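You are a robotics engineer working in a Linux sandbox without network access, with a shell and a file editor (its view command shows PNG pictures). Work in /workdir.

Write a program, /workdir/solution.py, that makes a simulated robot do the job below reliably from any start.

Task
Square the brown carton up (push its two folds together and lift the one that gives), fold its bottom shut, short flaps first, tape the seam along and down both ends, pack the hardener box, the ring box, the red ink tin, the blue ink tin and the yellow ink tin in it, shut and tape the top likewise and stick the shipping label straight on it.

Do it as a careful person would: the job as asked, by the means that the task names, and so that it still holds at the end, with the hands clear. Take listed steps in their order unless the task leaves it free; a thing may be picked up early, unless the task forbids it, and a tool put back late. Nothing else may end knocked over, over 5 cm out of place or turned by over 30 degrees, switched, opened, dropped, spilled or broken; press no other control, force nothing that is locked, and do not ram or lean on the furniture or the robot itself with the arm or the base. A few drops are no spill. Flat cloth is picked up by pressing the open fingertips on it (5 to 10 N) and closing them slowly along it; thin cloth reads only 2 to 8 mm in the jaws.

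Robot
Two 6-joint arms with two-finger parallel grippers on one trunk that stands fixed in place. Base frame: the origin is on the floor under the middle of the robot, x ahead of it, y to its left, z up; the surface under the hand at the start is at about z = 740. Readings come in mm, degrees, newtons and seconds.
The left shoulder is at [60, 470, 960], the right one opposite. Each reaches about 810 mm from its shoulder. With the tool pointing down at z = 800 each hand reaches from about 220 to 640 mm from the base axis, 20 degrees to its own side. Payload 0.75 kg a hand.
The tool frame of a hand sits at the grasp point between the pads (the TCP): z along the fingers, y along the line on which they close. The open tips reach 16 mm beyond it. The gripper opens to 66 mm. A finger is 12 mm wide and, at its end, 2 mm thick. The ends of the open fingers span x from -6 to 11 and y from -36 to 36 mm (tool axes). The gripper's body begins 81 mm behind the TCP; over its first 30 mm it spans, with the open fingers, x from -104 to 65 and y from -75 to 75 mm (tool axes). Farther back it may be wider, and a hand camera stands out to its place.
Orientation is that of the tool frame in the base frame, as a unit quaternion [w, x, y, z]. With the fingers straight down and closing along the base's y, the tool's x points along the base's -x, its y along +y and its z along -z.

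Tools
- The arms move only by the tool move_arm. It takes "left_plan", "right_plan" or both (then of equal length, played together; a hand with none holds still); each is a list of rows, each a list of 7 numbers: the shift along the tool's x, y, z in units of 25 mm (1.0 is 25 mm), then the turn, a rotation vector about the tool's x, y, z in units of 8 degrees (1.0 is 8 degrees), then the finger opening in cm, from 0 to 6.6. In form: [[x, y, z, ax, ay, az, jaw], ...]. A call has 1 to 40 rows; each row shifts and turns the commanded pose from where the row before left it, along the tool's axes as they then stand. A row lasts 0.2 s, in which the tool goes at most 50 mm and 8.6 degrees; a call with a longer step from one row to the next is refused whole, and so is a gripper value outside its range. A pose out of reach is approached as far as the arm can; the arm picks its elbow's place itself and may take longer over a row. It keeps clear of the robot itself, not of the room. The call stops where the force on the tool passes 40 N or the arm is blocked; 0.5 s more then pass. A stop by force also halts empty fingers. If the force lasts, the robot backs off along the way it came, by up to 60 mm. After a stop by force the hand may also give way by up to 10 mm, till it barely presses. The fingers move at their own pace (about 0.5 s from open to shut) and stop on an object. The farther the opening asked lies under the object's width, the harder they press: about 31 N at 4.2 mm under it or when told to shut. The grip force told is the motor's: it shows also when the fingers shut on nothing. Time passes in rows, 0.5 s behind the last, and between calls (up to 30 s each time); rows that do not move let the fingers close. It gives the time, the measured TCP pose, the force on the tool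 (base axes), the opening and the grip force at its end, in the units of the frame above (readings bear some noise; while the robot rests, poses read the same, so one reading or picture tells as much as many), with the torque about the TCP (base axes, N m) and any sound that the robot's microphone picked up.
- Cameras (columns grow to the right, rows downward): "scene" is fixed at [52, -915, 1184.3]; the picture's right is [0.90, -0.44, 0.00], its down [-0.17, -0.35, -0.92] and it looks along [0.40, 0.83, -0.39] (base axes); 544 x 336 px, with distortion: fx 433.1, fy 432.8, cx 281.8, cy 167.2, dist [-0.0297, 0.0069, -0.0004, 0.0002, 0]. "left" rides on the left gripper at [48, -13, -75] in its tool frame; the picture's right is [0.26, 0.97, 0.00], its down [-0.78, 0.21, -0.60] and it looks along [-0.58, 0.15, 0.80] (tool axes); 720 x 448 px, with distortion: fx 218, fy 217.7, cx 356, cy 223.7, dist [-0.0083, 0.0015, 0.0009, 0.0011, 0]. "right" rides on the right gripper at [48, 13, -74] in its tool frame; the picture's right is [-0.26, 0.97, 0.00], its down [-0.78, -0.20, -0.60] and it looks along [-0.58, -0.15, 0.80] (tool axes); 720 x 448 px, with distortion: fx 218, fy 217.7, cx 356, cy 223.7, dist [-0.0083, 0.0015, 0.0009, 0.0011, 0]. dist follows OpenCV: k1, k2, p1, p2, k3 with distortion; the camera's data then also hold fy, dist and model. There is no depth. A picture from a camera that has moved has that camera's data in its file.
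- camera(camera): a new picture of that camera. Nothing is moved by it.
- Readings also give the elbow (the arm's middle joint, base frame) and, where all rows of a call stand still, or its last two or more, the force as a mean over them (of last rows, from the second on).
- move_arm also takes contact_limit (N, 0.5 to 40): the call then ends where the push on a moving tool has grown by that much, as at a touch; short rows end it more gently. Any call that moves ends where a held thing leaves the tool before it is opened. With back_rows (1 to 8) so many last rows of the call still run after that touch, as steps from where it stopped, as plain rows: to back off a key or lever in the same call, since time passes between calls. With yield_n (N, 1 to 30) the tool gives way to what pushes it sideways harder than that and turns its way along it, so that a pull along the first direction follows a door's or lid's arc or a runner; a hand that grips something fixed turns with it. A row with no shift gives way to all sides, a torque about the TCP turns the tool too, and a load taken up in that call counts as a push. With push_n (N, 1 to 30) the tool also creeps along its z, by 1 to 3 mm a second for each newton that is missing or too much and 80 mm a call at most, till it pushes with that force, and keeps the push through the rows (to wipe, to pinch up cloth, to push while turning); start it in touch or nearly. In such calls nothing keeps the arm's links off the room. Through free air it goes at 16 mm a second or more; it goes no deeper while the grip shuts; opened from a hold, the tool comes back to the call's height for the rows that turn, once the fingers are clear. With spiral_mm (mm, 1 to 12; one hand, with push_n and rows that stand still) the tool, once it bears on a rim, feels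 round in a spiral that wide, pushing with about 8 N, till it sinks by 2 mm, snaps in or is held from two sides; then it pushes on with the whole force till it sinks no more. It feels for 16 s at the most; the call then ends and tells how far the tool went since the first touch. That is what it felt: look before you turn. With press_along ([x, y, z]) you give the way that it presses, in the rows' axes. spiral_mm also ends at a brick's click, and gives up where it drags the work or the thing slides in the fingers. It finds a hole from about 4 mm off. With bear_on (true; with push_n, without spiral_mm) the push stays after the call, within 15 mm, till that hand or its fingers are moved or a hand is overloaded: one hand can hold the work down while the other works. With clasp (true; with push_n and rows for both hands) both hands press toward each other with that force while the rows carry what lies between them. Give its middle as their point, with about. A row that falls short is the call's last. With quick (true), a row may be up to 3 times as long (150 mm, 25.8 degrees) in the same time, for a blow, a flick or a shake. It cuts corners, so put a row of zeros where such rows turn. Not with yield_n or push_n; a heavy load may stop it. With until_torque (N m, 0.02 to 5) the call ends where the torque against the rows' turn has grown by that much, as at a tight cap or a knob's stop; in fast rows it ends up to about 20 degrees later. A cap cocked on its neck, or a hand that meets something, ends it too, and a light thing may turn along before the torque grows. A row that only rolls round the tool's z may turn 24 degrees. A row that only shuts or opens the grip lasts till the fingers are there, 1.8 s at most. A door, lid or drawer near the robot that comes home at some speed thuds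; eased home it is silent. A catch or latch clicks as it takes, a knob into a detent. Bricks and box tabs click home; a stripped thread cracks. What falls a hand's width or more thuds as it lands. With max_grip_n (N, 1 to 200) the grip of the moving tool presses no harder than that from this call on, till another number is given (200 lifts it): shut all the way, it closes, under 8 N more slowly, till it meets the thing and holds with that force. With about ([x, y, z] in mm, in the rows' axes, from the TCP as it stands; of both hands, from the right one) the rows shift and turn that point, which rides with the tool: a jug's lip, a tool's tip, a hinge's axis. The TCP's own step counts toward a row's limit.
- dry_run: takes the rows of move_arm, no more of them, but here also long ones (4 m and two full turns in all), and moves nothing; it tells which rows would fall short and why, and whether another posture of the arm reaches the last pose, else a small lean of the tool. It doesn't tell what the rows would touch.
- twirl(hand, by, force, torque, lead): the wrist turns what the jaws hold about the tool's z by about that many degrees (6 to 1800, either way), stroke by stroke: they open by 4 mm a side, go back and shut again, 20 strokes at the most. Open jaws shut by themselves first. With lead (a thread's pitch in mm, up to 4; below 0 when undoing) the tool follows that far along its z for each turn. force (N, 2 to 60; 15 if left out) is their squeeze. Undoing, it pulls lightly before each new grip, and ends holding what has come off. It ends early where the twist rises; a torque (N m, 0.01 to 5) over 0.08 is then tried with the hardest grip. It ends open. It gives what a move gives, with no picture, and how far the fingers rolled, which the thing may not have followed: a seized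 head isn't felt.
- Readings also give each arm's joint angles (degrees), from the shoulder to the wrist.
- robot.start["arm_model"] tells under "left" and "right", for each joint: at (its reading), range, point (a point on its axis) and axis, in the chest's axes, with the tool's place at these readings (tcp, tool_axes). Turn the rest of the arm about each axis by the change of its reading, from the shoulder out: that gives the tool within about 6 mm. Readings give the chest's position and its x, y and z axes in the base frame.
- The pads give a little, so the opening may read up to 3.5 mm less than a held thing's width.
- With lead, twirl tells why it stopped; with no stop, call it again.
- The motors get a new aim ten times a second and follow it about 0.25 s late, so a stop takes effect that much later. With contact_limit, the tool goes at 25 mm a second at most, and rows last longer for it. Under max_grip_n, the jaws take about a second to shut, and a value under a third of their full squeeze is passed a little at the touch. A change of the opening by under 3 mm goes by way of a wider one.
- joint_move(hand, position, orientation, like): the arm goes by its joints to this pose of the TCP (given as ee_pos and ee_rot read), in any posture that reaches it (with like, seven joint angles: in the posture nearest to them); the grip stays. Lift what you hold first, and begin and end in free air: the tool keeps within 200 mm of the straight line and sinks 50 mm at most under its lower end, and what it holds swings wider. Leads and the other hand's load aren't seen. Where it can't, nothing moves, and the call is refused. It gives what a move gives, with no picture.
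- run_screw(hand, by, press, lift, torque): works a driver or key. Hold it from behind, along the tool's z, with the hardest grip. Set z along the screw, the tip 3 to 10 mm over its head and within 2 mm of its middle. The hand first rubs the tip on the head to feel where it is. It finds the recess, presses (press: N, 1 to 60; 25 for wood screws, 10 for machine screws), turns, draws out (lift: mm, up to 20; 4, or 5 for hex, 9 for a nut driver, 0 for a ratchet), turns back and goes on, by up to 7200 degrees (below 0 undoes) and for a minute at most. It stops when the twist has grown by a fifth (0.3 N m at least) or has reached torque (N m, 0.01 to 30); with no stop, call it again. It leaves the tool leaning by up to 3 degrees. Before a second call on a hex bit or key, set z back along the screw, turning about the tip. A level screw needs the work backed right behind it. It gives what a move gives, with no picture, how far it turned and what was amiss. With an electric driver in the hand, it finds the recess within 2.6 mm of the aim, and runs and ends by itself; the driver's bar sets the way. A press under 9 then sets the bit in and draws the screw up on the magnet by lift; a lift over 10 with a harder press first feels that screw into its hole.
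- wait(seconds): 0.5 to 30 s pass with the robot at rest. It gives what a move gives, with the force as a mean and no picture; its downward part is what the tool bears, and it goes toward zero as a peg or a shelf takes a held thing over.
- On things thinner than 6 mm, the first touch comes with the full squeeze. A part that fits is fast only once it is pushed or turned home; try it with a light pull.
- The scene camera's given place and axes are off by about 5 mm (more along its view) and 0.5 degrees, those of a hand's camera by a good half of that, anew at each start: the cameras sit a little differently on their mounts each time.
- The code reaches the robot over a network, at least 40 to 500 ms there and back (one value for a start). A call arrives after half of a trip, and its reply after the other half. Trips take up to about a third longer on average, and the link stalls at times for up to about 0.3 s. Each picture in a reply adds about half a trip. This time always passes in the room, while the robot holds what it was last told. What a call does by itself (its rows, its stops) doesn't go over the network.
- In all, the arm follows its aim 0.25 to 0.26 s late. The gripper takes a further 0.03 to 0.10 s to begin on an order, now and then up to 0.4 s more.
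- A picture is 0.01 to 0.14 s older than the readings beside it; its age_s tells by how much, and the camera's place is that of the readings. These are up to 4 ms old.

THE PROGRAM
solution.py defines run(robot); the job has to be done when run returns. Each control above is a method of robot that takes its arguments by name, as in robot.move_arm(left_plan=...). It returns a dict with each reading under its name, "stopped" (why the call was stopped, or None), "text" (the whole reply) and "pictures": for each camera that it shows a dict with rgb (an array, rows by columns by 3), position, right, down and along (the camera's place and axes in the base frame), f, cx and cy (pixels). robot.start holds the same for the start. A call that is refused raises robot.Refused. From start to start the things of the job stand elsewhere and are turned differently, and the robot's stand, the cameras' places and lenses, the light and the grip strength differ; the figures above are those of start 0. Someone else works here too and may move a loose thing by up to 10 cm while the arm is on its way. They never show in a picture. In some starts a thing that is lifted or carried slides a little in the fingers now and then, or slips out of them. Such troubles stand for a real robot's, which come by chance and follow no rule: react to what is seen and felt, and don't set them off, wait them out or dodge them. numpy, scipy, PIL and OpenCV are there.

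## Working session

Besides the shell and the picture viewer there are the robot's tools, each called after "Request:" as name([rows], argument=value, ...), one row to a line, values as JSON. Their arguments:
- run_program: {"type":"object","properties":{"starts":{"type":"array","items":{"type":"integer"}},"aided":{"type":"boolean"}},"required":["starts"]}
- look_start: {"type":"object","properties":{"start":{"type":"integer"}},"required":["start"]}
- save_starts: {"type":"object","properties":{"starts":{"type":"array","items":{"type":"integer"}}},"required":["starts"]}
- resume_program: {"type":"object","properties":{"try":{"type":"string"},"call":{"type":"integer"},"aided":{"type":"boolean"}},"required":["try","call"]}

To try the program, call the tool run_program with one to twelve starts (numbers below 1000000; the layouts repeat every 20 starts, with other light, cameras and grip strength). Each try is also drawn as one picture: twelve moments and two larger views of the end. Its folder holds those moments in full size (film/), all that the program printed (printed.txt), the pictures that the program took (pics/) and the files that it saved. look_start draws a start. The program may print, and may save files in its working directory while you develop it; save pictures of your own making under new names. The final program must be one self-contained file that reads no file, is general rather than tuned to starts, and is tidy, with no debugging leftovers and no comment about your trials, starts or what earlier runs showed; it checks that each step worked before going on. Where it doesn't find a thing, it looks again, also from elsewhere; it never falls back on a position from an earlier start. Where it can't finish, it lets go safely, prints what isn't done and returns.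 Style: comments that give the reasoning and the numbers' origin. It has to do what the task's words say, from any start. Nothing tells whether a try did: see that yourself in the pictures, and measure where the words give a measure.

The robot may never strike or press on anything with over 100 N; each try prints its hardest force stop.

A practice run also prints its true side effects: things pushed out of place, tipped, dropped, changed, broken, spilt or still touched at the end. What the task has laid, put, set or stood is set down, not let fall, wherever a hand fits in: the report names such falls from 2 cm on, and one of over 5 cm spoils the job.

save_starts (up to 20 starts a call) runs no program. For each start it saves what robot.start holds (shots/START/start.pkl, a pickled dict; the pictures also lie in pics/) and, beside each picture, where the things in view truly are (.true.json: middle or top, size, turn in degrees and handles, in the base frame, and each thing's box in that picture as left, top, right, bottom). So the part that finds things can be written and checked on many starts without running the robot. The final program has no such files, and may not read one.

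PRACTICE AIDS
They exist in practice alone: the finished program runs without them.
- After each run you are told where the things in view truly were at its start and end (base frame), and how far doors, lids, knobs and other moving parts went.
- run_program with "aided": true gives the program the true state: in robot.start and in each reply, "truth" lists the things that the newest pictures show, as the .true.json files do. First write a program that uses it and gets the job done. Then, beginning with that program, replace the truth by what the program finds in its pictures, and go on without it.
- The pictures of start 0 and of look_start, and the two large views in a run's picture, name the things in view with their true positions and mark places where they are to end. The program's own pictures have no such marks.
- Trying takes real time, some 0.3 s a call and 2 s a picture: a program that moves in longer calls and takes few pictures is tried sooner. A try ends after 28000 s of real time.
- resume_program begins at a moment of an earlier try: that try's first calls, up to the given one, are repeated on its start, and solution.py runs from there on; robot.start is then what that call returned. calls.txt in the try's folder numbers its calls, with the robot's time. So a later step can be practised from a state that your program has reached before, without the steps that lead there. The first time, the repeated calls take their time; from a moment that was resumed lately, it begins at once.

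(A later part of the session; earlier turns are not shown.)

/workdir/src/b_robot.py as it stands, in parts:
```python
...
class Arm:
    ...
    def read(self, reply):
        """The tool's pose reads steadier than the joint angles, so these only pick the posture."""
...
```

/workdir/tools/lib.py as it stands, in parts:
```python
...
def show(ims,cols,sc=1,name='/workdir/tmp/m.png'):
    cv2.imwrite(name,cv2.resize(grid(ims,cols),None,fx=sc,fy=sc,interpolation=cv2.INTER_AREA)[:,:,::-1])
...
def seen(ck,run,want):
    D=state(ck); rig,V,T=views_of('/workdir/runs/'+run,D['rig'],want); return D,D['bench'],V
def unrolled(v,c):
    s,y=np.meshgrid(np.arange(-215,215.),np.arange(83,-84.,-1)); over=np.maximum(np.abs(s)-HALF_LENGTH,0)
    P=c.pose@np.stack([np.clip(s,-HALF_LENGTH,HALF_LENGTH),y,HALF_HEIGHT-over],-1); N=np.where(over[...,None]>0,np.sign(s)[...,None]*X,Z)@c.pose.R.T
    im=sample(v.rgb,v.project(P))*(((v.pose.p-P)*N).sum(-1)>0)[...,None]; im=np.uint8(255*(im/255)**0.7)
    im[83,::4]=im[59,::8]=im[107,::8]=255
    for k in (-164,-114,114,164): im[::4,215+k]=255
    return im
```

```bash
cd /workdir && cat src/j_square.py src/k_turn.py src/l_flaps.py
```

```text
# ----------------------------------------------------------------------------------------------
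# Squaring the carton up. Places are given in the flat carton's frame.
# ----------------------------------------------------------------------------------------------

# The way up: the end walls' angle, the push along the diagonal between the folds and the push
# down the right wall (N), and the leans of the left and of the right hand. The diagonal's lever
# grows with the angle, so its push falls off. The push down the wall, well over the joints'
# friction, keeps the fingertips in the crease. The left hand leans away from the rising wall.
RISE = np.array([(2, 22, 0, 19, 18), (7, 22, 0, 19, 18), (13, 17, 0, 20, 18), (20, 10, 3, 22, 18), (30, 7, 5, 24, 18),
                 (45, 4, 7, 28, 17), (60, 3, 9, 32, 15), (72, 2.5, 10, 36, 13), (80, 2, 10, 40, 10), (88, 1.5, 10, 48, 8)])
# The four creases spring back by 45 degrees, so they are bent that far past square.
OVERBENT = 135


def at_left_fold(flat, lean):
    """The toe stands on the table. At a lean of 19 degrees the heel is then as high as the crease."""
    return flat @ touching(vec(-110, 0, (TOE - HEEL)[0] * sin(lean)), attitude(lean, 180, 180), HEEL)


def at_right_fold(flat, angle):
    """The heel on the crease. In the flat carton the push has a lever of only 3.2 mm, and each
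    millimetre that a fingertip is off its crease takes half a millimetre from that."""
    lean = np.interp(angle, RISE[:, 0], RISE[:, 4])
    return flat @ touching(vec(110 + 160 * cos(angle), 0, BOARD + 160 * sin(angle)), attitude(lean, 0, 0), HEEL)


def squaring_room(bench, place):
    rig, flat, blocks = bench.rig, on_table(*place), bench.blocks(bench.carton)
    swept = [part for angle in (2, OVERBENT) for part in lying(*place, angle).blocks]
    room = min(gap_of_blocks(swept, [STAND_BLOCK, *blocks]), bench.inset(flat.p) - 70, bench.inset(flat @ (160 * X)) - 70)
    if room < 0:
        return room
    return min(room, ease(rig.left, [at_left_fold(flat, lean) for lean in RISE[[0, -1], 3]], blocks)[0],
               ease(rig.right, [at_right_fold(flat, angle) for angle in (2, 80, OVERBENT)], blocks)[0])


def squaring_place(bench, now):
    """Where both hands have room for the whole move, best square to the robot and close by."""
    places = [now, *product(range(300, 440, 20), range(-220, -50, 20), (-100, -90, -80))]
    return best([(min(squaring_room(bench, place), 22) - np.linalg.norm(place - now) / 25 + 4 * (place is now), vec(*place))
                 for place in places], "square the carton up", -5)[0]


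def drag_flat(bench, start, target, height):
    """Slide the flat carton along with a hand on each half: fingertips grip better than the table.
    It may stand open by a height. False if it was no longer in its place."""
    rig, blocks = bench.rig, bench.blocks(bench.carton)
    grips, above = {}, {}
    for arm, x, z in ((rig.left, -80, 8), (rig.right, 200, 12)):
        options = []
        for y, lean, spin in product((0, -40, 40), (5, 20, 33), (0, 180)):
            azimuth = homeward(arm, start @ vec(x, y, z)) - start.yaw
            grip = touching(vec(x, y, z), attitude(lean, azimuth, azimuth + spin))
            room, q = ease(arm, [(start @ grip).moved((70 + height) * Z), start @ grip, target @ grip], blocks)
            options.append((min(room, 25) - lean / 10 - abs(y) / 20 - spin / 100, grip, q))
        grips[arm.side], above[arm.side] = best(options, "slide the carton along", -5)
    travel(rig, bench.blocks(), **above)
    if not height and not bench.stayed(bench.carton, [rig.look(camera) for camera in rig.mounts], within=15):
        return False
    rig.move(step=12, **{side: [(start @ grip).moved(5 * Z), Press(start @ grip, -5 * Z)] for side, grip in grips.items()})
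    rig.work(limit=4, within=13, **{side: [Press(start.toward(target, part) @ grip, -5 * Z) for part in (0.3, 0.65, 1)]
                                   for side, grip in grips.items()})
    rig.move(step=12, **{arm.side: [arm.pose, arm.pose.moved((60 + height) * Z)] for arm in rig.arms.values()})
    return True


def rising(flat, angle, diagonal, downward, lean):
    """Both hands' goals for a line of RISE."""
    push = -diagonal * unit((220 + 160 * cos(angle), 0, 160 * sin(angle))) - downward * vec(cos(angle), 0, sin(angle))
    return (Press(at_left_fold(flat, lean), flat.R @ vec(-push[0], 0, -2 - diagonal / 7)),
            Press(at_right_fold(flat, angle), flat.R @ push))


def raise_walls(rig, flat, angle, harder):
    """From above the two folds: push them together, lift the right one and take it over."""
    along, left, right = flat.R[:, 0], rig.left, rig.right
    flat = flat.moved(-6 * along)           # the right hand shoves the carton against the left one
    stop, beside = Press(at_left_fold(flat, 19), -2 * Z), at_right_fold(flat, angle).moved(13 * along)
    rig.move(stop.moved(15 * Z), beside.moved(15 * Z), step=15)
    rig.settle(left, right)
    rig.move(stop, beside, step=5)
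    rig.settle(right, within=0.7, tries=3)
    rig.move(right=Press(at_right_fold(flat, angle), -2 * along), step=4)
    goals = [rising(flat, max(there, angle), diagonal + harder * (there < 10), downward, lean)
             for there, diagonal, downward, lean, _ in RISE[RISE[:, 0] > angle - 4]]
    for stretch, step in ((goals[:2], 3), (goals[2:], 6)):
        if stretch:
            rig.move(*map(list, zip(*stretch)), step=step)
            tell("rise", "scene")
    stop = left.goal
    rig.move(left=stop.moved(6 * Z - 15 * along), step=4)
    rig.move(left=stop.moved(130 * Z - 170 * along))
    tell("alone", "scene")
    rig.move(right=[Press(at_right_fold(flat, over), -push * Z) for over, push in ((100, 10), (115, 7))], step=6)
    tell("115", "scene")
    rig.move(right=Press(at_right_fold(flat, OVERBENT), -4 * Z), step=3)
    rig.stay(right, 20)                     # held there, the creases set a little more
    tell("over", "scene")
    rig.move(right=[at_right_fold(flat, back).moved(up * Z) for back, up in ((120, 0), (105, 0), (95, 1), (88, 50))], step=8)


def square_up(bench):
    rig, flat = bench.rig, bench.carton
    place, angle, failures = None, 2.0, 0

    def sight(place, angle):
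        *place, angle = bench.sight_carton(lambda numbers: lying(*numbers[:3], np.clip(numbers[3], 2, 110)),
                                           [*place, angle], [20, 25, 6, 25])
        return vec(*place), max(angle, 2.0)

    for _ in range(10):
        untouched = bench.carton is flat
        now = flat.place if untouched else place
        place = squaring_place(bench, now)
        if np.abs(place - now).max() > 1:
            if not drag_flat(bench, on_table(*now), on_table(*place), 0 if untouched else 160 * sin(angle)):
                continue
            flat.pose = on_table(*place)
            if not untouched:
                place, angle = sight(place, angle)
        frame = on_table(*place)
        travel(rig, bench.blocks(), left=at_left_fold(frame, 22 + angle / 3).ahead(-90), right=at_right_fold(frame, angle).ahead(-80))
        if untouched:
            if not bench.stayed(flat, [rig.look(camera) for camera in rig.mounts], within=12):
                continue
            place = flat.place
        raise_walls(rig, on_table(*place), angle, min(3 * failures, 6))
        place, angle = sight(place, 85)
        tell("squared")
        if angle > 74:                      # the short flaps, folded in between the walls, do the rest
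            return
        failures += 1
    raise Trouble("the carton does not stay square")


# ----------------------------------------------------------------------------------------------
# Turning the carton: it is too wide for the jaws, so both hands clasp it by opposite walls.
# ----------------------------------------------------------------------------------------------

CLASP = 8.0     # N; the empty carton weighs about 1
LIFT = 22.0     # the arms hang up to 10 mm low when stretched


def on_wall(carton, k, roll, lean):
    """The open fingertips on the middle of a wall. They hold up to a lean of 35 degrees."""
    corner = HEEL if lean > 0 else TOE
    tool = touching((PAD - corner)[0] * Z, axes(-X * cos(lean) - Z * sin(lean), -Z), corner)
    return carton.wall(k) @ Pose(R=rot_x(roll)) @ tool


def turning(carton, start, place, axis, turn):
    """The carton at even stages of a turn about one of its axes that ends upright at a place.
    On the way it swerves from the robot's stand."""
    stages = []
    for part in np.linspace(0, 1, abs(turn) // 15 + 1):
        stage = carton.at(*(start + part * (place - start)), rot(axis, (part - 1) * turn), LIFT)
        while 0 < part < 1 and gap_of_blocks(stage.blocks, [STAND_BLOCK]) < 20:
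            stage.pose = stage.pose.moved(4 * X)
        stages.append(stage)
    return stages


def clasp_options(bench, arm, k, stages, rolls, leans):
    """Room, roll, first and last lean, and joint angles for one hand to take a wall through stages."""
    blocks, options = bench.blocks(bench.carton), []
    stages = stages[::len(stages) // 6 + 1]
    for roll, (first, last) in product(rolls, leans):
        poses = [on_wall(stage, k, roll, lean) for stage, lean in zip(stages, np.linspace(first, last, len(stages)))]
        before, after = (poses[i].moved(25 * stages[i].wall(k).R[:, 0] - LIFT * Z) for i in (0, -1))
        room, q = ease(arm, [before, *poses, after], blocks)
        options.append((min(room, 20) - abs(roll) / 30, roll, first, last, q))
    return options


def turn_plan(bench, stages, walls, rolls, leans):
    """The room for a turn, the stages, and each hand's wall and way to clasp it."""
    gap = gap_of_blocks([part for stage in [*stages[1:], stages[-1].at(*stages[-1].place)] for part in stage.blocks],
                        [STAND_BLOCK, *bench.blocks(bench.carton)])
    if gap < 0:
        return gap - 50, stages, None
    clasps = {side: (k, *roomiest(clasp_options(bench, bench.rig.arms[side], k, stages, rolls, leans)))
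              for side, k in walls.items()}
    return min(gap, *(clasp[1] for clasp in clasps.values())), stages, clasps


def turn_over(bench, stages, clasps):
    rig, ways, outward, start = bench.rig, {}, {}, {}
    for side, (k, _, roll, first, last, q) in clasps.items():
        way = [Press(on_wall(stage, k, roll, lean), -CLASP * stage.wall(k).R[:, 0])
               for stage, lean in zip(stages, np.linspace(first, last, len(stages)))]
        ways[side] = [Press(way[0].moved(-LIFT * Z), way[0].force), *way, Press(way[-1].moved(-LIFT * Z), way[-1].force)]
        outward[side] = stages[-1].wall(k).R[:, 0]
        start[side] = q - rig.arms[side].error(q)
        rig.arms[side].jaw = OPEN
    travel(rig, bench.blocks(), **start)
    rig.move(step=10, **{side: way[0].moved(-1.5 * way[0].force) for side, way in ways.items()})
    rig.settle(rig.left, rig.right)
    rig.move(step=5, **{side: [way[0].moved(0), way[0]] for side, way in ways.items()})
    tell("clasp", "scene")
    half = len(stages) // 2 + 2
    rig.move(step=15, turn=4, **{side: way[1:half] for side, way in ways.items()})
    tell("mid", "scene")
    rig.move(step=15, turn=4, **{side: way[half:-1] for side, way in ways.items()})
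    tell("over", "scene")
    rig.move(step=4, **{side: [way[-1], way[-1].moved(0), way[-1].moved(25 * outward[side])] for side, way in ways.items()})
    bench.carton = stages[-1].at(*stages[-1].place)


def stand_on_end(bench, next_place):
    """Roll the squared carton on to its top flaps, so that its bottom is up."""
    carton, options, plans = bench.carton.but(shear=0.0), [], []
    for place in product((320, 350, 380, 405), (-95, -75, -50), (-72, -62)):
        standing = carton.at(*place)
        room = min(footing(bench, standing), pinch_plan(bench, [standing, carton.at(*next_place)])[0])
        options.append((room - np.linalg.norm(place - vec(350, -70, -66)) / 15, place))
    for room, place in sorted(options, reverse=True)[:8]:
        plan = turn_plan(bench, turning(carton, carton.place, place, X, -90), END_OF,
                         range(-75, 76, 15), [(lean, lean) for lean in (18, 26, 33)])
        plans.append((min(room, plan[0]) + room / 10, *plan[1:]))
    turn_over(bench, *best(plans, "stand the carton on end", -3))
    note("place", (bench.carton.place,))
    bench.sight_standing()


# ----------------------------------------------------------------------------------------------
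# Folding the flaps of the end that is up
# ----------------------------------------------------------------------------------------------

PINCH_DEPTH = 32.0


def footing(bench, carton):
    """How far a standing carton is from all else; a corner may jut 50 mm over the table's edge."""
    feet = [carton.pose @ vec(x * HALF_LENGTH, y * HALF_WIDTH, 0) for x in (-1, 1) for y in (-1, 1)]
    return min(gap_of_blocks(carton.blocks, [STAND_BLOCK, *bench.blocks(bench.carton)]), min(map(bench.inset, feet)) + 50)


def astride(carton, k, lean, x, z):
    """The jaws across an end wall, their middle x outside its crease and their tips z above it.
    The hand leans along the wall, which lifts its camera over the long flaps."""
    azimuth = 90 * np.sign(lean)
    return carton.wall(k) @ touching(vec(x, 0, SHORT_HINGE + z) - 8 * heading(azimuth), attitude(abs(lean), azimuth, azimuth))


def pinch_plan(bench, stages):
    """The room to pinch both end walls and take the carton through stages, and for each hand
    its lean and its joint angles at the start."""
    blocks, plan = bench.blocks(bench.carton), {}
    for side, k in END_OF.items():
        options = []
        for lean in (14, 22, 30, -14, -22, -30):
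            poses = [astride(stages[0], k, lean, 62, 55), astride(stages[0], k, lean, -20, 20),
                     *(astride(stage, k, lean, -20, -PINCH_DEPTH) for stage in stages), astride(stages[-1], k, lean, -20, 35)]
            room, q = ease(bench.rig.arms[side], poses, blocks)
            options.append((min(room, 22) - abs(lean) / 8, lean, q))
        plan[side] = roomiest(options)
    return min(choice[0] for choice in plan.values()), {side: choice[1:] for side, choice in plan.items()}


def fold_short_flaps(bench, place):
    """A flap keeps only about 55 % of a bend. So each is folded in with the inner finger and then
    pinched against its wall, to 165 degrees, after which it rests shut. While they have hold of
    the walls, the hands slide the carton to a place."""
    rig, carton = bench.rig, bench.carton.but(shear=bench.carton.shear / 2)
    stages = [carton.but(shear=0.0).at(*(carton.place + part * (place - carton.place))) for part in np.linspace(0, 1, 4)]
    plan, = best([pinch_plan(bench, stages)], "fold the short flaps", -6)

    def go(spots, **options):
        rig.move(**{side: [astride(stage, END_OF[side], lean, x, z) for stage, x, z in spots]
                    for side, (lean, _) in plan.items()}, **options)

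    rig.left.jaw = rig.right.jaw = OPEN
    travel(rig, bench.blocks(), **{side: q - rig.arms[side].error(q) for side, (_, q) in plan.items()})
    go([(carton, 55, 55)])
    rig.settle(rig.left, rig.right)
    go([(carton, 35 - 55 * sin(a - 4), 55 * cos(a - 4)) for a in range(0, 91, 15)] + [(stages[0], -24, -PINCH_DEPTH)], step=9)
    tell("in", "scene")
    for opening in (45, 28, 14, 14):
        rig.left.jaw = rig.right.jaw = opening
        go([(stages[0], 3 - opening / 2, -PINCH_DEPTH)], step=4, max_grip_n=15)
    tell("pinched", "scene left right")
    pinched = all(8 < arm.width < 20 for arm in rig.arms.values())
    if pinched:
        go([(stage, -3, 2 - PINCH_DEPTH) for stage in stages[1:]], step=8, turn=3)
        tell("carried", "scene")
    carton = stages[-1] if pinched else stages[0]
    rig.left.jaw = rig.right.jaw = OPEN
    go([(carton, -20, 4 - PINCH_DEPTH), (carton, -20, 35)], step=7, max_grip_n=200)
    bench.carton = carton.but(upper=[90, 90, *carton.upper[2:]])
    return pinched


def behind_flap(carton, k, angle, R):
    """The shut fingertips on the outside of a long flap, which takes 0.27 N m to fold."""
    flap, radius = carton.flap(k, angle), 66 - max(angle, 0) / 9
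    return Press(touching(flap @ vec(4, 0, radius), R), -flap.R[:, 0] * 270 / radius * (angle > carton.upper[k] + 5))


def long_flap_plan(bench, carton):
    """The room to fold both long flaps, and for each hand its attitude and first joint angles."""
    blocks, plan, others = bench.blocks(bench.carton), {}, None
    for side, k in FLANK_OF.items():
        arm, outward, options = bench.rig.arms[side], carton.wall(k).yaw, []
        for lean, swerve, spin in product((35, 50), (0, -30, 30, -55, 55), (180, 135, 225, 0)):
            R = attitude(lean, outward + swerve, outward + swerve + spin)
            poses = [behind_flap(carton, k, angle, R) for angle in (carton.upper[k] - 22, 45, 90)]
            room, q = ease(arm, poses, blocks, 0, others=others)
            room = min(room, gap_to_blocks(arm_balls(side, q, 0), carton.blocks) + 8)
            options.append((min(room, 18) - abs(swerve) / 30 - abs(spin - 180) / 90, R, q))
        plan[side] = _, R, q = roomiest(options)
        others = arm_balls(side, inverse(side, behind_flap(carton, k, 90, R), q), 0)
    return min(choice[0] for choice in plan.values()), {side: choice[1:] for side, choice in plan.items()}


def fold_long_flaps(bench):
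    """Both at once, so that the two pushes cancel. The flaps spring back to about 49 degrees."""
    rig, carton = bench.rig, bench.carton
    plan, = best([long_flap_plan(bench, carton)], "fold the long flaps", -6)
    rig.left.jaw = rig.right.jaw = 0
    travel(rig, bench.blocks(), **{side: q - rig.arms[side].error(q) for side, (_, q) in plan.items()})
    rig.settle(rig.left, rig.right)
    rig.work(**{side: [behind_flap(carton, FLANK_OF[side], angle, R) for angle in np.linspace(carton.upper[FLANK_OF[side]] - 2, 89, 9)]
                for side, (R, _) in plan.items()})
    tell("shut", "scene")
    rig.move(step=10, **{side: [behind_flap(carton, FLANK_OF[side], angle, R).moved(up * Z) for angle, up in ((60, 0), (25, 20))]
                         for side, (R, _) in plan.items()})
    bench.carton = carton.but(upper=[90, 90, 49, 49])
```

```bash
cd /workdir && cat src/m_tape.py src/dev.py exp/p4.py exp/p5.py tools/lib.py tools/d.sh build.sh
```

```text
# ----------------------------------------------------------------------------------------------
# Taping. The right hand runs the gun up the +x end wall, along the seam and down the other end.
# ----------------------------------------------------------------------------------------------

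ROLLER, ROLLER_RADIUS = vec(0, 0, 31), 12.0
GUN_WEIGHT = vec(-120, 45, 29)              # where its 4 N act
# The tool in the gun's frame, taken as flat as the table allows. Lifted, the gun then swings in
# the jaws by up to 20 degrees, at which its handle bears on the hand.
GUN_TAKEN = Pose((-203, 33.5, 22), axes(X * sin(38) - Z * cos(38), X))
GUN_SWUNG = [GUN_TAKEN.turned(rot_y(-swing), GUN_TAKEN @ (12 * Z)) for swing in (2, 11, 20)]
GUN_BALLS = np.array([(0, 0, 15, 14), (0, 0, 43, 14), (-35, 15, 19, 25), (-105.5, 59, 29, 60)]
                     + [(x, 34, 29, 20) for x in (-185, -215, -245, -278)], float)
HUB, ROLL = drum(-105.5, 59, 36.5, [55.3]), drum(-105.5, 59, 54.6, [7, 55.5])
# The handle with its rounded edges, and the part of it that lies ahead of the hand's camera.
HANDLE, HANDLE_FRONT = (np.vstack([corner + 4 * SPHERE for corner in slab((end, -166), (26.6, 40.4), (18.4, 40))])
                        for end in (-288, -250))
TAIL = 66.0                                 # how far the tape goes down each end
STEEP, UPRIGHT, TRAILING = 94.0, 78.0, 34.0  # the handle's elevation at the first end, on top and at the other end
SIDE_X, TOP_Z = HALF_LENGTH + ROLLER_RADIUS, HALF_HEIGHT + ROLLER_RADIUS


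def gun_at(carton, x, z, elevation):
    """The gun with its roller's middle over the seam, its handle raised on the leading side."""
    return carton.pose @ touching(vec(x, 0, z), axes(-Y, X * cos(elevation) - Z * sin(elevation)), ROLLER)


def across_seam(carton, height):
    """The open fingers, one on each long flap, near the end that is taped last."""
    return carton.pose @ touching(vec(-70, 0, HALF_HEIGHT + height), attitude(33, 180, 180), TOE)


def beside_seam(carton, height):
    return carton.pose @ touching(vec(-20, 60, HALF_HEIGHT + height), attitude(33, 90, 270), HEEL)


def gun_balls(grip):
    return np.column_stack([grip.inv() @ GUN_BALLS[:, :3], GUN_BALLS[:, 3]])


def taping_room(bench, carton, grip):
    rig, blocks, low = bench.rig, bench.blocks(bench.carton, bench.gun), HALF_HEIGHT - TAIL
    stroke = [(SIDE_X + 30, low, STEEP), (SIDE_X, TOP_Z + 15, UPRIGHT), (0, TOP_Z, UPRIGHT), (-100, TOP_Z, 70),
              (-SIDE_X - 8, TOP_Z, TRAILING), (-SIDE_X - 8, low, TRAILING), (-SIDE_X - 25, low, 80)]
    room, q = ease(rig.right, [gun_at(carton, *spot) @ grip for spot in stroke], blocks, 22, gun_balls(grip))
    return min(room, ease(rig.left, [across_seam(carton, 70), across_seam(carton, 0), beside_seam(carton, 30)], blocks)[0]), q


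def taping_place(bench):
    options = []
    for place in product(range(320, 410, 20), range(-120, -55, 15), (-22, -28, -34)):
        carton = bench.carton.at(*place)
        room = min(footing(bench, carton), pinch_plan(bench, [carton])[0] + 5,
                   *(taping_room(bench, carton, grip)[0] for grip in GUN_SWUNG[::2]))
        options.append((room - np.linalg.norm(place - vec(365, -85, -26)) / 15, vec(*place)))
    return best(options, "tape the carton", -5)[0]


def holds_gun(arm):
    return 15 < arm.width < 34


def sight_gun(bench, cameras=(), guesses=None):
    """Find where the gun sits in the jaws and, with other cameras, where the loaded hand is."""
    rig, arm, options = bench.rig, bench.rig.right, []
    if not holds_gun(arm):
        raise Slipped(bench.gun)
    own, others = rig.look("right"), [rig.look(camera) for camera in cameras]
    own.free[:] = 1
    for guess in guesses or [bench.gun_grip]:
        def in_hand(numbers):
            return Pose(numbers[:3], from_rotvec(numbers[3:6])) @ guess.inv()

        def parts(numbers):
            read = own.tool @ in_hand(numbers)
            true = read.moved(numbers[6:])
            return [([own], "red", [read @ HUB, read @ HANDLE_FRONT]), (others[:1], "red", [true @ HUB, true @ HANDLE]),
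                    (others[1:], "red", [true @ HANDLE]), (others[1:], "tape", [true @ ROLL])]

        numbers, agreement = fit(parts, np.r_[np.zeros(6), bench.gun_shift], [8, 2, 8, 3, 6, 3, 5, 5, 5],
                                 bench.carton.but(upper=[90] * 4).blocks, reaches=(14, 9, 5, 3))
        options.append((agreement, in_hand(numbers).inv(), numbers[6:]))
    agreement, grip, shift = roomiest(options)
    note("gun in hand", (agreement, grip.p, atan2(grip.R[0, 2], -grip.R[2, 2]), grip.inv() @ ROLLER, shift))
    if agreement < 0.5 and not guesses:
        return sight_gun(bench, cameras, GUN_SWUNG)
    bench.gun_grip, bench.gun_shift, arm.held = grip, shift, gun_balls(grip)
    arm.touch_point, arm.load_point = grip.inv() @ ROLLER, grip.inv() @ GUN_WEIGHT


def take_gun(bench):
    rig, arm, gun = bench.rig, bench.rig.right, bench.gun
    for _ in range(5):
        arm.jaw = 50
        travel(rig, bench.blocks(), right=(gun.pose @ GUN_TAKEN).moved(90 * Z))
        if not bench.stayed(gun, [rig.look("right"), rig.look("scene")]):
            continue
        grasp = gun.pose @ GUN_TAKEN
        for height in (35, 0):
            rig.move(right=grasp.moved(height * Z), step=12)
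            rig.settle(arm)
        rig.grip(arm, 0, max_grip_n=200)
        if holds_gun(arm):
            arm.load, arm.load_point = 4.0, GUN_TAKEN.inv() @ GUN_WEIGHT
            rig.move(right=grasp.moved(80 * Z), step=10)
            rig.move(right=grasp.moved(120 * Z))
            if holds_gun(arm):
                return sight_gun(bench, guesses=GUN_SWUNG)
        arm.load = 0.0
        rig.grip(arm, OPEN)
        rig.move(right=grasp.moved(120 * Z))
    raise Trouble("the tape gun could not be picked up")


def put_gun_back(bench):
    """Its head meets the table first, and it swings back in the jaws as the hand goes on down."""
    rig, arm, gun = bench.rig, bench.rig.right, bench.gun
    grasp = gun.pose @ GUN_TAKEN
    travel(rig, bench.blocks(gun), right=grasp.moved(115 * Z))
    rig.settle(arm)
    rig.move(right=grasp.moved(60 * Z), step=8)
    arm.load, arm.held, arm.touch_point = 0.0, None, TIP * Z
    rig.move(right=[grasp.moved(10 * Z), Press(grasp, -3 * Z)], step=8)
    tell("gun down", "scene")
    rig.grip(arm, 50)
    rig.move(right=arm.pose.moved(90 * Z), step=15)
    bench.stayed(gun, [rig.look("right"), rig.look("scene")])


def hold_down(rig, pose, heights):
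    """The left hand comes down on pose(height), harder and harder."""
    rig.work(left=[Press(pose(height), -push * Z) for height, push in heights])


def tape_seam(bench):
    """The tape sticks only where the roller presses it with over 3 N, and is then heard ripping
    off the roll. The roller would catch on the flaps' cut ends, so it goes round both edges in the
    air, which draws the tape tight over them. Gives whether tape was heard on both end walls."""
    rig, carton, left, right = bench.rig, bench.carton, bench.rig.left, bench.rig.right
    low, inner = HALF_HEIGHT - TAIL, HALF_LENGTH - 12

    def roll(*spots, step=6):
        rig.heard = ""
        stopped = rig.move(right=[Press(gun_at(carton, x, z, elevation).moved(-bench.gun_shift) @ bench.gun_grip,
                                        carton.pose.R @ (push + 0 * X)) for x, z, elevation, push in spots], step=step, turn=3)
        heard = rig.heard
        gshow(str(np.round(spots[-1][:3])))
        if not holds_gun(right):
            raise Slipped(bench.gun)
        if stopped:
            raise Trouble(f"the tape gun was stopped ({stopped})")
        return heard

    def along_wall(end, start, finish, elevation):
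        # Pushed sideways, the gun gives in the jaws by about 20 mm at the roller.
        for push in (6, 8, 10):
            roll((end * (SIDE_X + 7), start, elevation, 0))
            rig.settle(right)
            pressed = end * (SIDE_X - 20)
            rips = roll((pressed, start, elevation, -end * push * X)).count("rip")
            rips += roll((pressed, finish, elevation, -end * push * X), step=3.2).count("rip")
            roll((end * (SIDE_X + 2), finish, elevation, 0))
            if rips >= 2:
                return True
        return False

    left.jaw = OPEN
    q = taping_room(bench, carton, bench.gun_grip)[1]
    travel(rig, bench.blocks(bench.gun), left=across_seam(carton, 85), right=q - right.error(q))
    rig.settle(left)
    hold_down(rig, lambda height: across_seam(carton, height), ((50, 0), (35, 2), (18, 7), (0, 15)))
    sight_gun(bench, ("scene", "left"))
    first = along_wall(1, low, HALF_HEIGHT - 10, STEEP)
    roll((SIDE_X + 2, TOP_Z + 10, STEEP, 0), (inner, TOP_Z + 10, UPRIGHT, 0))
    sight_gun(bench, ("scene", "left"))
    roll((inner, TOP_Z + 6, UPRIGHT, 0))
    rig.settle(right)
    roll((inner, TOP_Z, UPRIGHT, -10 * Z), (15, TOP_Z, UPRIGHT, -10 * Z))
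    # The roller and the tape now keep the flaps shut, while the left hand makes way.
    rig.move(left=[across_seam(carton, 0), across_seam(carton, 25), beside_seam(carton, 25)], step=15)
    hold_down(rig, lambda height: beside_seam(carton, height), ((10, 0), (0, 15)))
    sight_gun(bench)
    roll((-inner - 6, TOP_Z, 66, -10 * Z))
    roll((-inner - 6, TOP_Z + 6, 66, 0), (-SIDE_X - 8, TOP_Z + 2, TRAILING, 0))
    sight_gun(bench, ("scene",))
    checkpoint("edge")
    last = along_wall(-1, HALF_HEIGHT - 6, low + 8, TRAILING)
    # Tipped up and drawn away, the gun parts the tape.
    roll((-SIDE_X - 30, low, 65, 0), (-SIDE_X - 70, HALF_HEIGHT, 80, 0), (-SIDE_X - 60, TOP_Z + 55, 80, 0), step=10)
    rig.move(left=[beside_seam(carton, 0), beside_seam(carton, 60)], step=15)
    bench.carton = carton.but(upper=[90] * 4)
    return first and last


def seam_shows_tape(views, carton):
    """Tape is much redder against blue than the card beside it. Glare may hide it in one view."""
    along, across = np.meshgrid(np.arange(-100, 101, 5.0), np.arange(-48, 49, 4.0))
    points = carton.pose @ np.stack([along, across, np.full(along.shape, HALF_HEIGHT)], -1)
    shows, off = np.zeros(along.shape[1], bool), np.abs(across[:, 0])
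    for view in views:
        colours = sample(np.float32(view.rgb), view.project(points)) + 1
        warmth = np.log(colours[..., 0] / colours[..., 2])
        shows |= np.median(warmth[off < 13], axis=0) - np.median(warmth[off > 33], axis=0) > 0.25
    note("seam", (shows.mean(),))
    return shows.mean() > 0.92


import pickle as _pk, time as _tm
class Logged:
    """Development wrapper: logs every call."""
    def __init__(self, robot, base=0):
        self._r=robot; self.start=robot.start; self.Refused=robot.Refused; self.n=base; self.log=[]; self.truth={}
        self._take(robot.start); self.last=robot.start; self.t0=_tm.time(); self.time=robot.start.get('time',0)
    def _take(self,r):
        if r.get('pictures'): self.fresh=r.get('truth',[])
        for t in r.get('truth',[]):
            self.truth[t['name']]=dict(t,n=self.n) if r.get('pictures') or t['name'] not in self.truth else self.truth[t['name']]
    def __getattr__(self,name):
        f=getattr(self._r,name)
        def call(**kw):
            self.n+=1
            r=f(**kw); self._take(r); self.last=r; self.time=r.get('time',self.time)
            e={k:v for k,v in r.items() if k!='pictures'}
            e['pictures']={}
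            for c,p in r.get('pictures',{}).items():
                fn=f'c{self.n:03d}_{c}.png'
                if not MOCK: cv2.imwrite(fn,p['rgb'][:,:,::-1])
                e['pictures'][c]={**{k:v for k,v in p.items() if k!='rgb'},'file':fn}
            self.log.append(dict(n=self.n,call=name,kw=kw,reply=e,wall=_tm.time()-self.t0))
            for ln in r.get('text','').split('\n'):
                if 'out of reach' in ln: say(ln[:200])
            if r.get('stopped'): say('stopped:',r['stopped'])
            if r.get('heard'): say('heard',r['heard'])
            return r
        return call
    def dump(self):
        _pk.dump(dict(start={k:v for k,v in self.start.items()},log=self.log),open('log.pkl','wb'))
np.set_printoptions(precision=1,suppress=True,linewidth=200)
DEV={}; MOCK=False; RESUME=None
def say(*a):
    r=DEV['rig'].robot; ln=' '.join([f'[{r.n} {r.time:.0f}s]',*[('%.2f'%x if isinstance(x,float) else str(x)) for x in a]])
    if MOCK: print(ln)
    else: open('dev.txt','a').write(ln+'\n')
def note(what,vals):
    say(' .',what,*[f'P{v.p.round()}z{v.R[:,2].round(2).tolist()}y{v.yaw:.0f}' if isinstance(v,Pose) else v.round() if isinstance(v,np.ndarray) and v.size>3 else v for v in vals if isinstance(v,(Pose,np.ndarray,float,int,str))])
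def checkpoint(name):
    rig,bench=DEV['rig'],DEV['bench']; r=rig.robot
    if r.log and r.log[-1]['call']!='move_arm': rig.stay(rig.left)
    memo={}
    def enc(o):
        if isinstance(o,(View,Logged)): return None
        if isinstance(o,dict): return {k:enc(v) for k,v in o.items()}
        if isinstance(o,(list,tuple)): return type(o)(enc(v) for v in o)
        if type(o).__name__ in globals() and hasattr(o,'__dict__'):
            if id(o) not in memo: memo[id(o)]=m={'__class__':type(o).__name__}; m.update(enc(o.__dict__))
            return memo[id(o)]
        return o
    _pk.dump(dict(n=r.n,truth=r.truth,dev=enc(DEV)),open(f'ck_{name}.pkl','wb'))
    say(f'CHECKPOINT {name} wall={_tm.time()-r.t0:.0f}')
def thaw(path):
    d=_pk.load(open('/workdir/runs/'+path,'rb')); memo={}
    def dec(o):
        if isinstance(o,dict) and '__class__' in o:
            if id(o) not in memo:
                memo[id(o)]=x=object.__new__(globals()[o['__class__']]); x.__dict__.update({k:dec(v) for k,v in o.items() if k!='__class__'})
            return memo[id(o)]
        if isinstance(o,dict): return {k:dec(v) for k,v in o.items()}
        if isinstance(o,(list,tuple)): return type(o)(dec(v) for v in o)
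        return o
    return d,dec(d['dev'])
def gauge():
    T=DEV['rig'].robot.truth
    if 'brown carton back wall' in T:
        t=T['brown carton']; b=T['brown carton back wall']
        DEV['G']=DEV['bench'].carton.pose@Pose([1.3,0,0])@on_table(*t['centre'][:2],atan2(b['pivot'][1]-t['centre'][1],b['pivot'][0]-t['centre'][0])).inv()
def tell(tag='',cam=None):
    if MOCK: return
    rig=DEV['rig']; r=rig.robot
    for c in (cam or '').split(): rig.look(c)
    T=r.truth; s=tag+':'
    for a in rig.arms.values(): s+=f' {a.side[0].upper()} err{a.pose.p-a.goal.p} F{a.force.round()} w{a.width:.0f}'
    def now(n):
        n='brown carton '+n
        return ('%.0f'%T[n]['now']+('' if r.n-T[n].get('n',0)<4 else '?')) if n in T else '-'
    if 'G' in DEV and 'brown carton left wall' in T:
        a,b=[DEV['G']@vec(*T[f'brown carton {k} wall']['centre']) for k in SIDES]
        s+=f" | C{((a+b)/2).round()} y{atan2(*(b-a)[1::-1]):.1f}"
        s+=' W '+now('left wall')+'/'+now('right wall')+' B '+' '.join(now(k+' bottom flap') for k in ('left','right','front','back'))+' T '+' '.join(now(k+' top flap') for k in ('left','right','front','back'))
    say(s)
def run(robot):
    if RESUME:
        d,dev=thaw(RESUME); DEV.update(dev); rig=DEV['rig']; rig.robot=Logged(robot,d['n']); rig.robot.truth={**d['truth'],**rig.robot.truth}
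    else:
        DEV['rig']=rig=Rig(Logged(robot)); DEV['bench']=Bench(rig)
    try: main(DEV['bench'])
    except Exception:
        import traceback; print(traceback.format_exc()[-700:]); say(traceback.format_exc()[-700:])
    finally: rig.robot.dump()
def gshow(tag,cams='scene'):
    tell(tag,cams)
    if MOCK: return
    rig=DEV['rig']; b=DEV['bench']; g=rig.robot.truth.get('red tape gun'); P=(rig.right.pose@b.gun_grip.inv()).moved(b.gun_shift)
    say('      roller',b.carton.pose.inv()@(P@ROLLER),'gun err',g and P.inv()@(DEV['G']@vec(*g['centre']))-vec(-141.5,47,29),[t for t in rig.robot.fresh if 'tape' in t['name'] and 'gun' not in t['name']] or '')

def main(bench):
    bench.survey(); gauge(); checkpoint('survey')
    clear_space(bench,200); checkpoint('clear')
    square_up(bench); checkpoint('square')
    place=taping_place(bench); stand_on_end(bench,place); checkpoint('stood')
    fold_short_flaps(bench,place); bench.sight_standing((15,15,5,5)); checkpoint('short')
    fold_long_flaps(bench); bench.sight_standing((1,1,15,15)); checkpoint('long')
    take_gun(bench); gshow('gun','scene right'); checkpoint('gun')

RESUME='049_start14/ck_gun.pkl'
def main(bench):
    bench.gun_shift=np.zeros(3)
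    sight_gun(bench,guesses=GUN_SWUNG)
    say(tape_seam(bench))
    put_gun_back(bench); bench.sight_standing(); seam_shows_tape(bench.carton_views,bench.carton); checkpoint('back')
    c=bench.carton
    for side,k in END_OF.items(): bench.view_from(bench.rig.arms[side], c.wall(k) @ (30 * Z), c.wall(k).yaw, 45, 270)
import pickle,sys,glob,json,os
for _f in sorted(glob.glob('/workdir/src/[a-y]_*.py')): exec(compile(open(_f).read(),_f,'exec'))
np.set_printoptions(precision=1,suppress=True,linewidth=200)
def load(run):
    d=pickle.load(open(run+'/log.pkl','rb'))
    return d['start'],d['log']
def pic(run,e):
    (c,p),=e['reply']['pictures'].items()
    return c,dict(p,rgb=cv2.imread(run+'/'+p['file'])[:,:,::-1])
def aims(st,L):
    """yield (entry, {side:(q,q_aim)}) for the move calls of a whole (not resumed) run"""
    A={s:forward(s,np.delete(st[s+'_joint angles'],2)) for s in SIDES}
    for e in L:
        if e['call']!='move_arm': continue
        r=e['reply'];o={}
        for s in SIDES:
            q=np.delete(r[s+'_joint angles'],2)
            for row in e['kw'].get(s+'_plan',[]): A[s]=A[s]@Pose(vec(*row[:3])*25,from_rotvec(vec(*row[3:6])*8))
            if r['stopped']: A[s]=forward(s,q)
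            o[s]=(q,inverse(s,A[s],q))
        yield e,o
def survey_dir(s): return f'/workdir/runs/{40+s//10:03d}_start{s}'
def all_truth(st,L):
    T={}
    for r in [st]+[e['reply'] for e in L]:
        for t in r.get('truth',[]): T[(t['name'],tuple(t['centre'])) if t['name']=='ink tin' else t['name']]=t
    return T
class _Still:
    def __init__(self,st): self.start=st
def views_of(run,rig=None,want=None):
    st,L=load(run); rig=rig or Rig(_Still(st)); out=[]
    for a in rig.arms.values(): a.read(st)
    for e in L:
        if e['call']=='camera':
            if want is None or e['n'] in want:
                c,p=pic(run,e); v=View(rig,c,p); v.n=e['n']; v.truth=e['reply'].get('truth'); out.append(v)
        elif 'left_joint angles' in e['reply']:
            for a in rig.arms.values(): a.read(e['reply']); a.jaw=a.width
    return rig,out,all_truth(st,L)
def grid(ims,cols):
    h=max(i.shape[0] for i in ims); w=max(i.shape[1] for i in ims); M=np.zeros((h*-(-len(ims)//cols),w*cols,3),np.uint8)
    for k,i in enumerate(ims): M[k//cols*h:k//cols*h+i.shape[0],k%cols*w:k%cols*w+i.shape[1]]=i if i.ndim==3 else i[...,None]
    return M
def show(ims,cols,sc=1,name='/workdir/tmp/m.png'):
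    cv2.imwrite(name,cv2.resize(grid(ims,cols),None,fx=sc,fy=sc,interpolation=cv2.INTER_AREA)[:,:,::-1])
def calibrated(s):
    rig,V,T=views_of(survey_dir(s)); d=pickle.load(open(f'/workdir/tmp/cal{s}.pkl','rb')); rig.white=d['white']
    for k,a in rig.arms.items(): a.offsets,a.sag,b=d['cal'][k]; a.base=Pose(*b)
    for k,m in d['mounts'].items(): rig.mounts[k]=Pose(*m)
    for v in V: v.place()
    return rig,V,T,d['flat']
def drawn(v,parts,blocks=(),reach=4,crop=None,z=2):
    im=cv2.resize(v.rgb,None,fx=z,fy=z,interpolation=cv2.INTER_CUBIC); allp=[]
    for paint,solids in parts:
        o=Outline(v,solids,paint,reach,blocks); at=v.project(o.points(np.vstack(solids)))
        for a,e,op,f in zip(at,o.edge,o.open,o.found):
            if op: cv2.circle(im,tuple(np.int32(np.round((a+.5)*z-.5))),1,(0,255,0) if f and np.linalg.norm(a-e)<2 else (255,0,255),-1); allp.append(a)
    if crop:
        c=np.mean(allp,0) if allp else vec(360,224); x=int(np.clip(c[0]-crop/2,0,v.width-crop)*z); y=int(np.clip(c[1]-crop/2,0,v.height-crop)*z)
        im=im[y:y+int(crop*z),x:x+int(crop*z)]
    return im
def state(path):
    g=globals(); src=open('/workdir/src/dev.py').read(); g['_pk']=pickle
    exec(src[src.index('def thaw'):src.index('def gauge')],g)
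    return thaw(path)[1]
def seen(ck,run,want):
    D=state(ck); rig,V,T=views_of('/workdir/runs/'+run,D['rig'],want); return D,D['bench'],V
def unrolled(v,c):
    s,y=np.meshgrid(np.arange(-215,215.),np.arange(83,-84.,-1)); over=np.maximum(np.abs(s)-HALF_LENGTH,0)
    P=c.pose@np.stack([np.clip(s,-HALF_LENGTH,HALF_LENGTH),y,HALF_HEIGHT-over],-1); N=np.where(over[...,None]>0,np.sign(s)[...,None]*X,Z)@c.pose.R.T
    im=sample(v.rgb,v.project(P))*(((v.pose.p-P)*N).sum(-1)>0)[...,None]; im=np.uint8(255*(im/255)**0.7)
    im[83,::4]=im[59,::8]=im[107,::8]=255
    for k in (-164,-114,114,164): im[::4,215+k]=255
    return im
#!/bin/bash
# d.sh run [from-pattern] : compact dev log
for d in /workdir/runs/$1*; do echo "== $d"; awk -v p="${2:-.}" '$0~p{f=1} f' $d/dev.txt | grep -v '\. look\|\. work\|\. take \|\. put the' | sed 's/  */ /g; s/\[ /[/g; s/\. / /g; s/\.\]/]/g; s/ \]/]/g' | cut -c1-${3:-175}; done
#!/bin/bash
# build.sh exp/foo.py : library parts + dev wrapper + experiment -> solution.py
cd /workdir; cat src/[a-c]_*.py $(ls src/[d-y]_*.py 2>/dev/null) src/dev.py "$@" > solution.py; python3 -m py_compile solution.py
```

```bash
cd /workdir && ls runs/053_start14 | tail -20; cat > tmp/t27.py <<'E'
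exec(open('tools/lib.py').read())
D,b,V=seen('053_start14/ck_back.pkl','053_start14',range(252,270))
print([(v.n,v.camera) for v in V])
show([unrolled(v,b.carton) for v in V],2,1.0)
E
python3 tmp/t27.py; cat tools/mock.py tools/mock_extra.py tools/mockall.sh; cat tmp/t12.py
```

```text
c236_scene.png
c238_scene.png
c246_scene.png
c249_right.png
c250_scene.png
c252_left.png
c253_right.png
c254_scene.png
c257_left.png
c259_right.png
calls.txt
ck_back.pkl
ck_edge.pkl
dev.txt
film
film.png
log.pkl
pics
printed.txt
solution.py
[(252, 'left'), (253, 'right'), (254, 'scene'), (257, 'left'), (259, 'right')]
#!/usr/bin/env python3
"""mock.py starts... : run solution.py on a purely kinematic robot with blind perception."""
import sys,os,pickle,json,glob,time
os.environ['OMP_NUM_THREADS']='1'
os.makedirs('/workdir/tmp/mock',exist_ok=True); os.chdir('/workdir/tmp/mock')
g={'__name__':'sol'}; exec(compile(open('/workdir/solution.py').read(),'/workdir/solution.py','exec'),g); g['MOCK']=True; globals().update({k:v for k,v in g.items() if not k.startswith('__')})
class Mock:
    class Refused(Exception): pass
    def __init__(self,s):
        self.start=pickle.load(open(f'/workdir/shots/{s}/start.pkl','rb')); self.t=0; self.pics=0; self.calls=0
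        self.q={k:np.delete(self.start[k+'_joint angles'],2) for k in SIDES}; self.aim={k:Arm(k,self.start).aim for k in SIDES}; self.w={k:66 for k in SIDES}
        if g.get('RESUME'):
            d,dev=thaw(g['RESUME'])
            for k,a in dev['rig'].arms.items(): self.q[k]=a.q; self.aim[k]=a.aim; self.w[k]=a.width
    def reply(self):
        r=dict(self.start,stopped=None,text='',pictures={},time=self.t)
        for k in SIDES:
            P=forward(k,self.q[k]); r[k+'_ee_pos']=P.p; r[k+'_ee_rot']=np.roll(Rotation.from_matrix(P.R).as_quat(),1)
            r[k+'_joint angles']=list(np.insert(self.q[k],2,0)); r[k+'_width']=self.w[k]; r[k+'_mean force']=[0,0,0]
        return r
    def move_arm(self,**kw):
        for k in SIDES:
            if k+'_plan' in kw: self.q[k]=DEV['rig'].arms[k].goal_q; self.w[k]=kw[k+'_plan'][-1][6]*10
        self.t+=0.8+0.2*len(kw.get('left_plan') or kw['right_plan']); self.calls+=1
        return self.reply()
    def joint_move(self,hand,like,**k): self.q[hand]=np.delete(like,2); self.t+=1; return self.reply()
    def wait(self,seconds): self.t+=seconds; return self.reply()
    def camera(self,camera): self.pics+=1; return dict(self.reply(),pictures={camera:self.start['pictures'][camera]})
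def survey(b):
    D=pickle.load(open(f'/workdir/tmp/things{s}.pkl','rb')); b.table=Pose(*D['table']); b.carton.pose=on_table(*pickle.load(open(f'/workdir/tmp/cal{s}.pkl','rb'))['flat'])
    D['hardener box'],D['ring box']=D['h'],D['r']
    for t in (b.gun,b.feeder,b.leaflet,*b.items): t.pose=Pose(*D[t.name])
    travel(b.rig,UNKNOWN,**{k:Pose(v[-1][:3],attitude(*v[-1][3:])) for k,v in SURVEY.items()})
Bench.survey=survey; g['fit']=lambda parts,start,*a,**k:(np.array(start,float),1.0); g['holds']=lambda *a:True
Rig.look=lambda rig,c: rig.robot.camera(camera=c) and None
exec(open('/workdir/tools/mock_extra.py').read())
quiet='-q' in sys.argv
if quiet:
    def note(what,vals):
        if what!='look' and ' ' in what and isinstance(vals[0],float) and vals[0]<6 and vals[0]!=1: print('    low:',what,'%.1f'%vals[0])
    g['note']=note; g['say']=lambda *a:None
for s in [int(a) for a in sys.argv[1:] if a!='-q'] or [4]:
    m=Mock(s); t=time.time(); g['run'](m); print(s,'mock: robot time %.0f s, %d calls, %d pics, cpu %.1f s'%(m.t,m.calls,m.pics,time.time()-t),flush=True)
g['holds_gun']=lambda *a:True
class _V: free=np.zeros(3)
Rig.look=lambda rig,c: rig.robot.camera(camera=c) and _V()
g['seam_shows_tape']=lambda *a:True
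_rep=Mock.reply; Mock.reply=lambda m:dict(_rep(m),heard='rip rip')
_say=g['say']; g['say']=lambda *a: a[0]=='heard' or _say(*a)
#!/bin/bash
cd /workdir; (python3 tools/mock.py -q 0 1 2 3 4 5 6 7 8 9 > tmp/a.txt & python3 tools/mock.py -q 10 11 12 13 14 15 16 17 18 19 > tmp/b.txt; wait)
cat tmp/a.txt tmp/b.txt | grep -v '^  File\|^    [~a-km-z^]\|^$\|^ *[~^]' | sed 's/mock: robot time//; s/^    low: //' | awk '{printf "%s%s", $0, (/cpu/ ? "\n" : "; ")}'
exec(open('/workdir/tools/lib.py').read())
def note(*a): pass
def bench_of(s):
    D=pickle.load(open(f'/workdir/tmp/things{s}.pkl','rb')); flat=pickle.load(open(f'/workdir/tmp/cal{s}.pkl','rb'))['flat']
    b=Bench(Rig(_Still(pickle.load(open(f'/workdir/shots/{s}/start.pkl','rb'))))); b.table=Pose(*D['table']); b.carton.pose=on_table(*flat)
    for t in (b.gun,b.feeder,b.leaflet): t.pose=Pose(*D[t.name])
    return b
if __name__=='__main__':
    b=bench_of(8); b.feeder.pose=None
    inv=Carton(Pose()); up=Carton(Pose(),lower=(90,)*4)
    for yaw in (-50,-40,-30,-20):
        print('yaw',yaw,' (tapeB tapeT pinchB pinchT longB longT flip)')
        for x in (320,360,400):
            row=''
            for y in (-30,-70,-110,-150):
                B,T=inv.at(x,y,yaw),up.at(x,y,yaw)
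                fl=max(turn_plan(b,turning(up,vec(x,y,yaw),vec(x,y+30,-10),Y,t),(2,3),range(-60,61,15),[(-33,33),(-20,33),(-33,20),(-10,25)])[0] for t in (180,-180))
                row+=f' |{y}: '+' '.join('%3.0f'%v for v in (taping_room(b,B)[0],taping_room(b,T)[0],pinch_plan(b,[B])[0],pinch_plan(b,[T])[0],long_flap_plan(b,B.but(upper=(90,90,0,0)))[0],long_flap_plan(b,T.but(upper=(90,90,-30,-30)))[0],fl))
            print(x,row)
```

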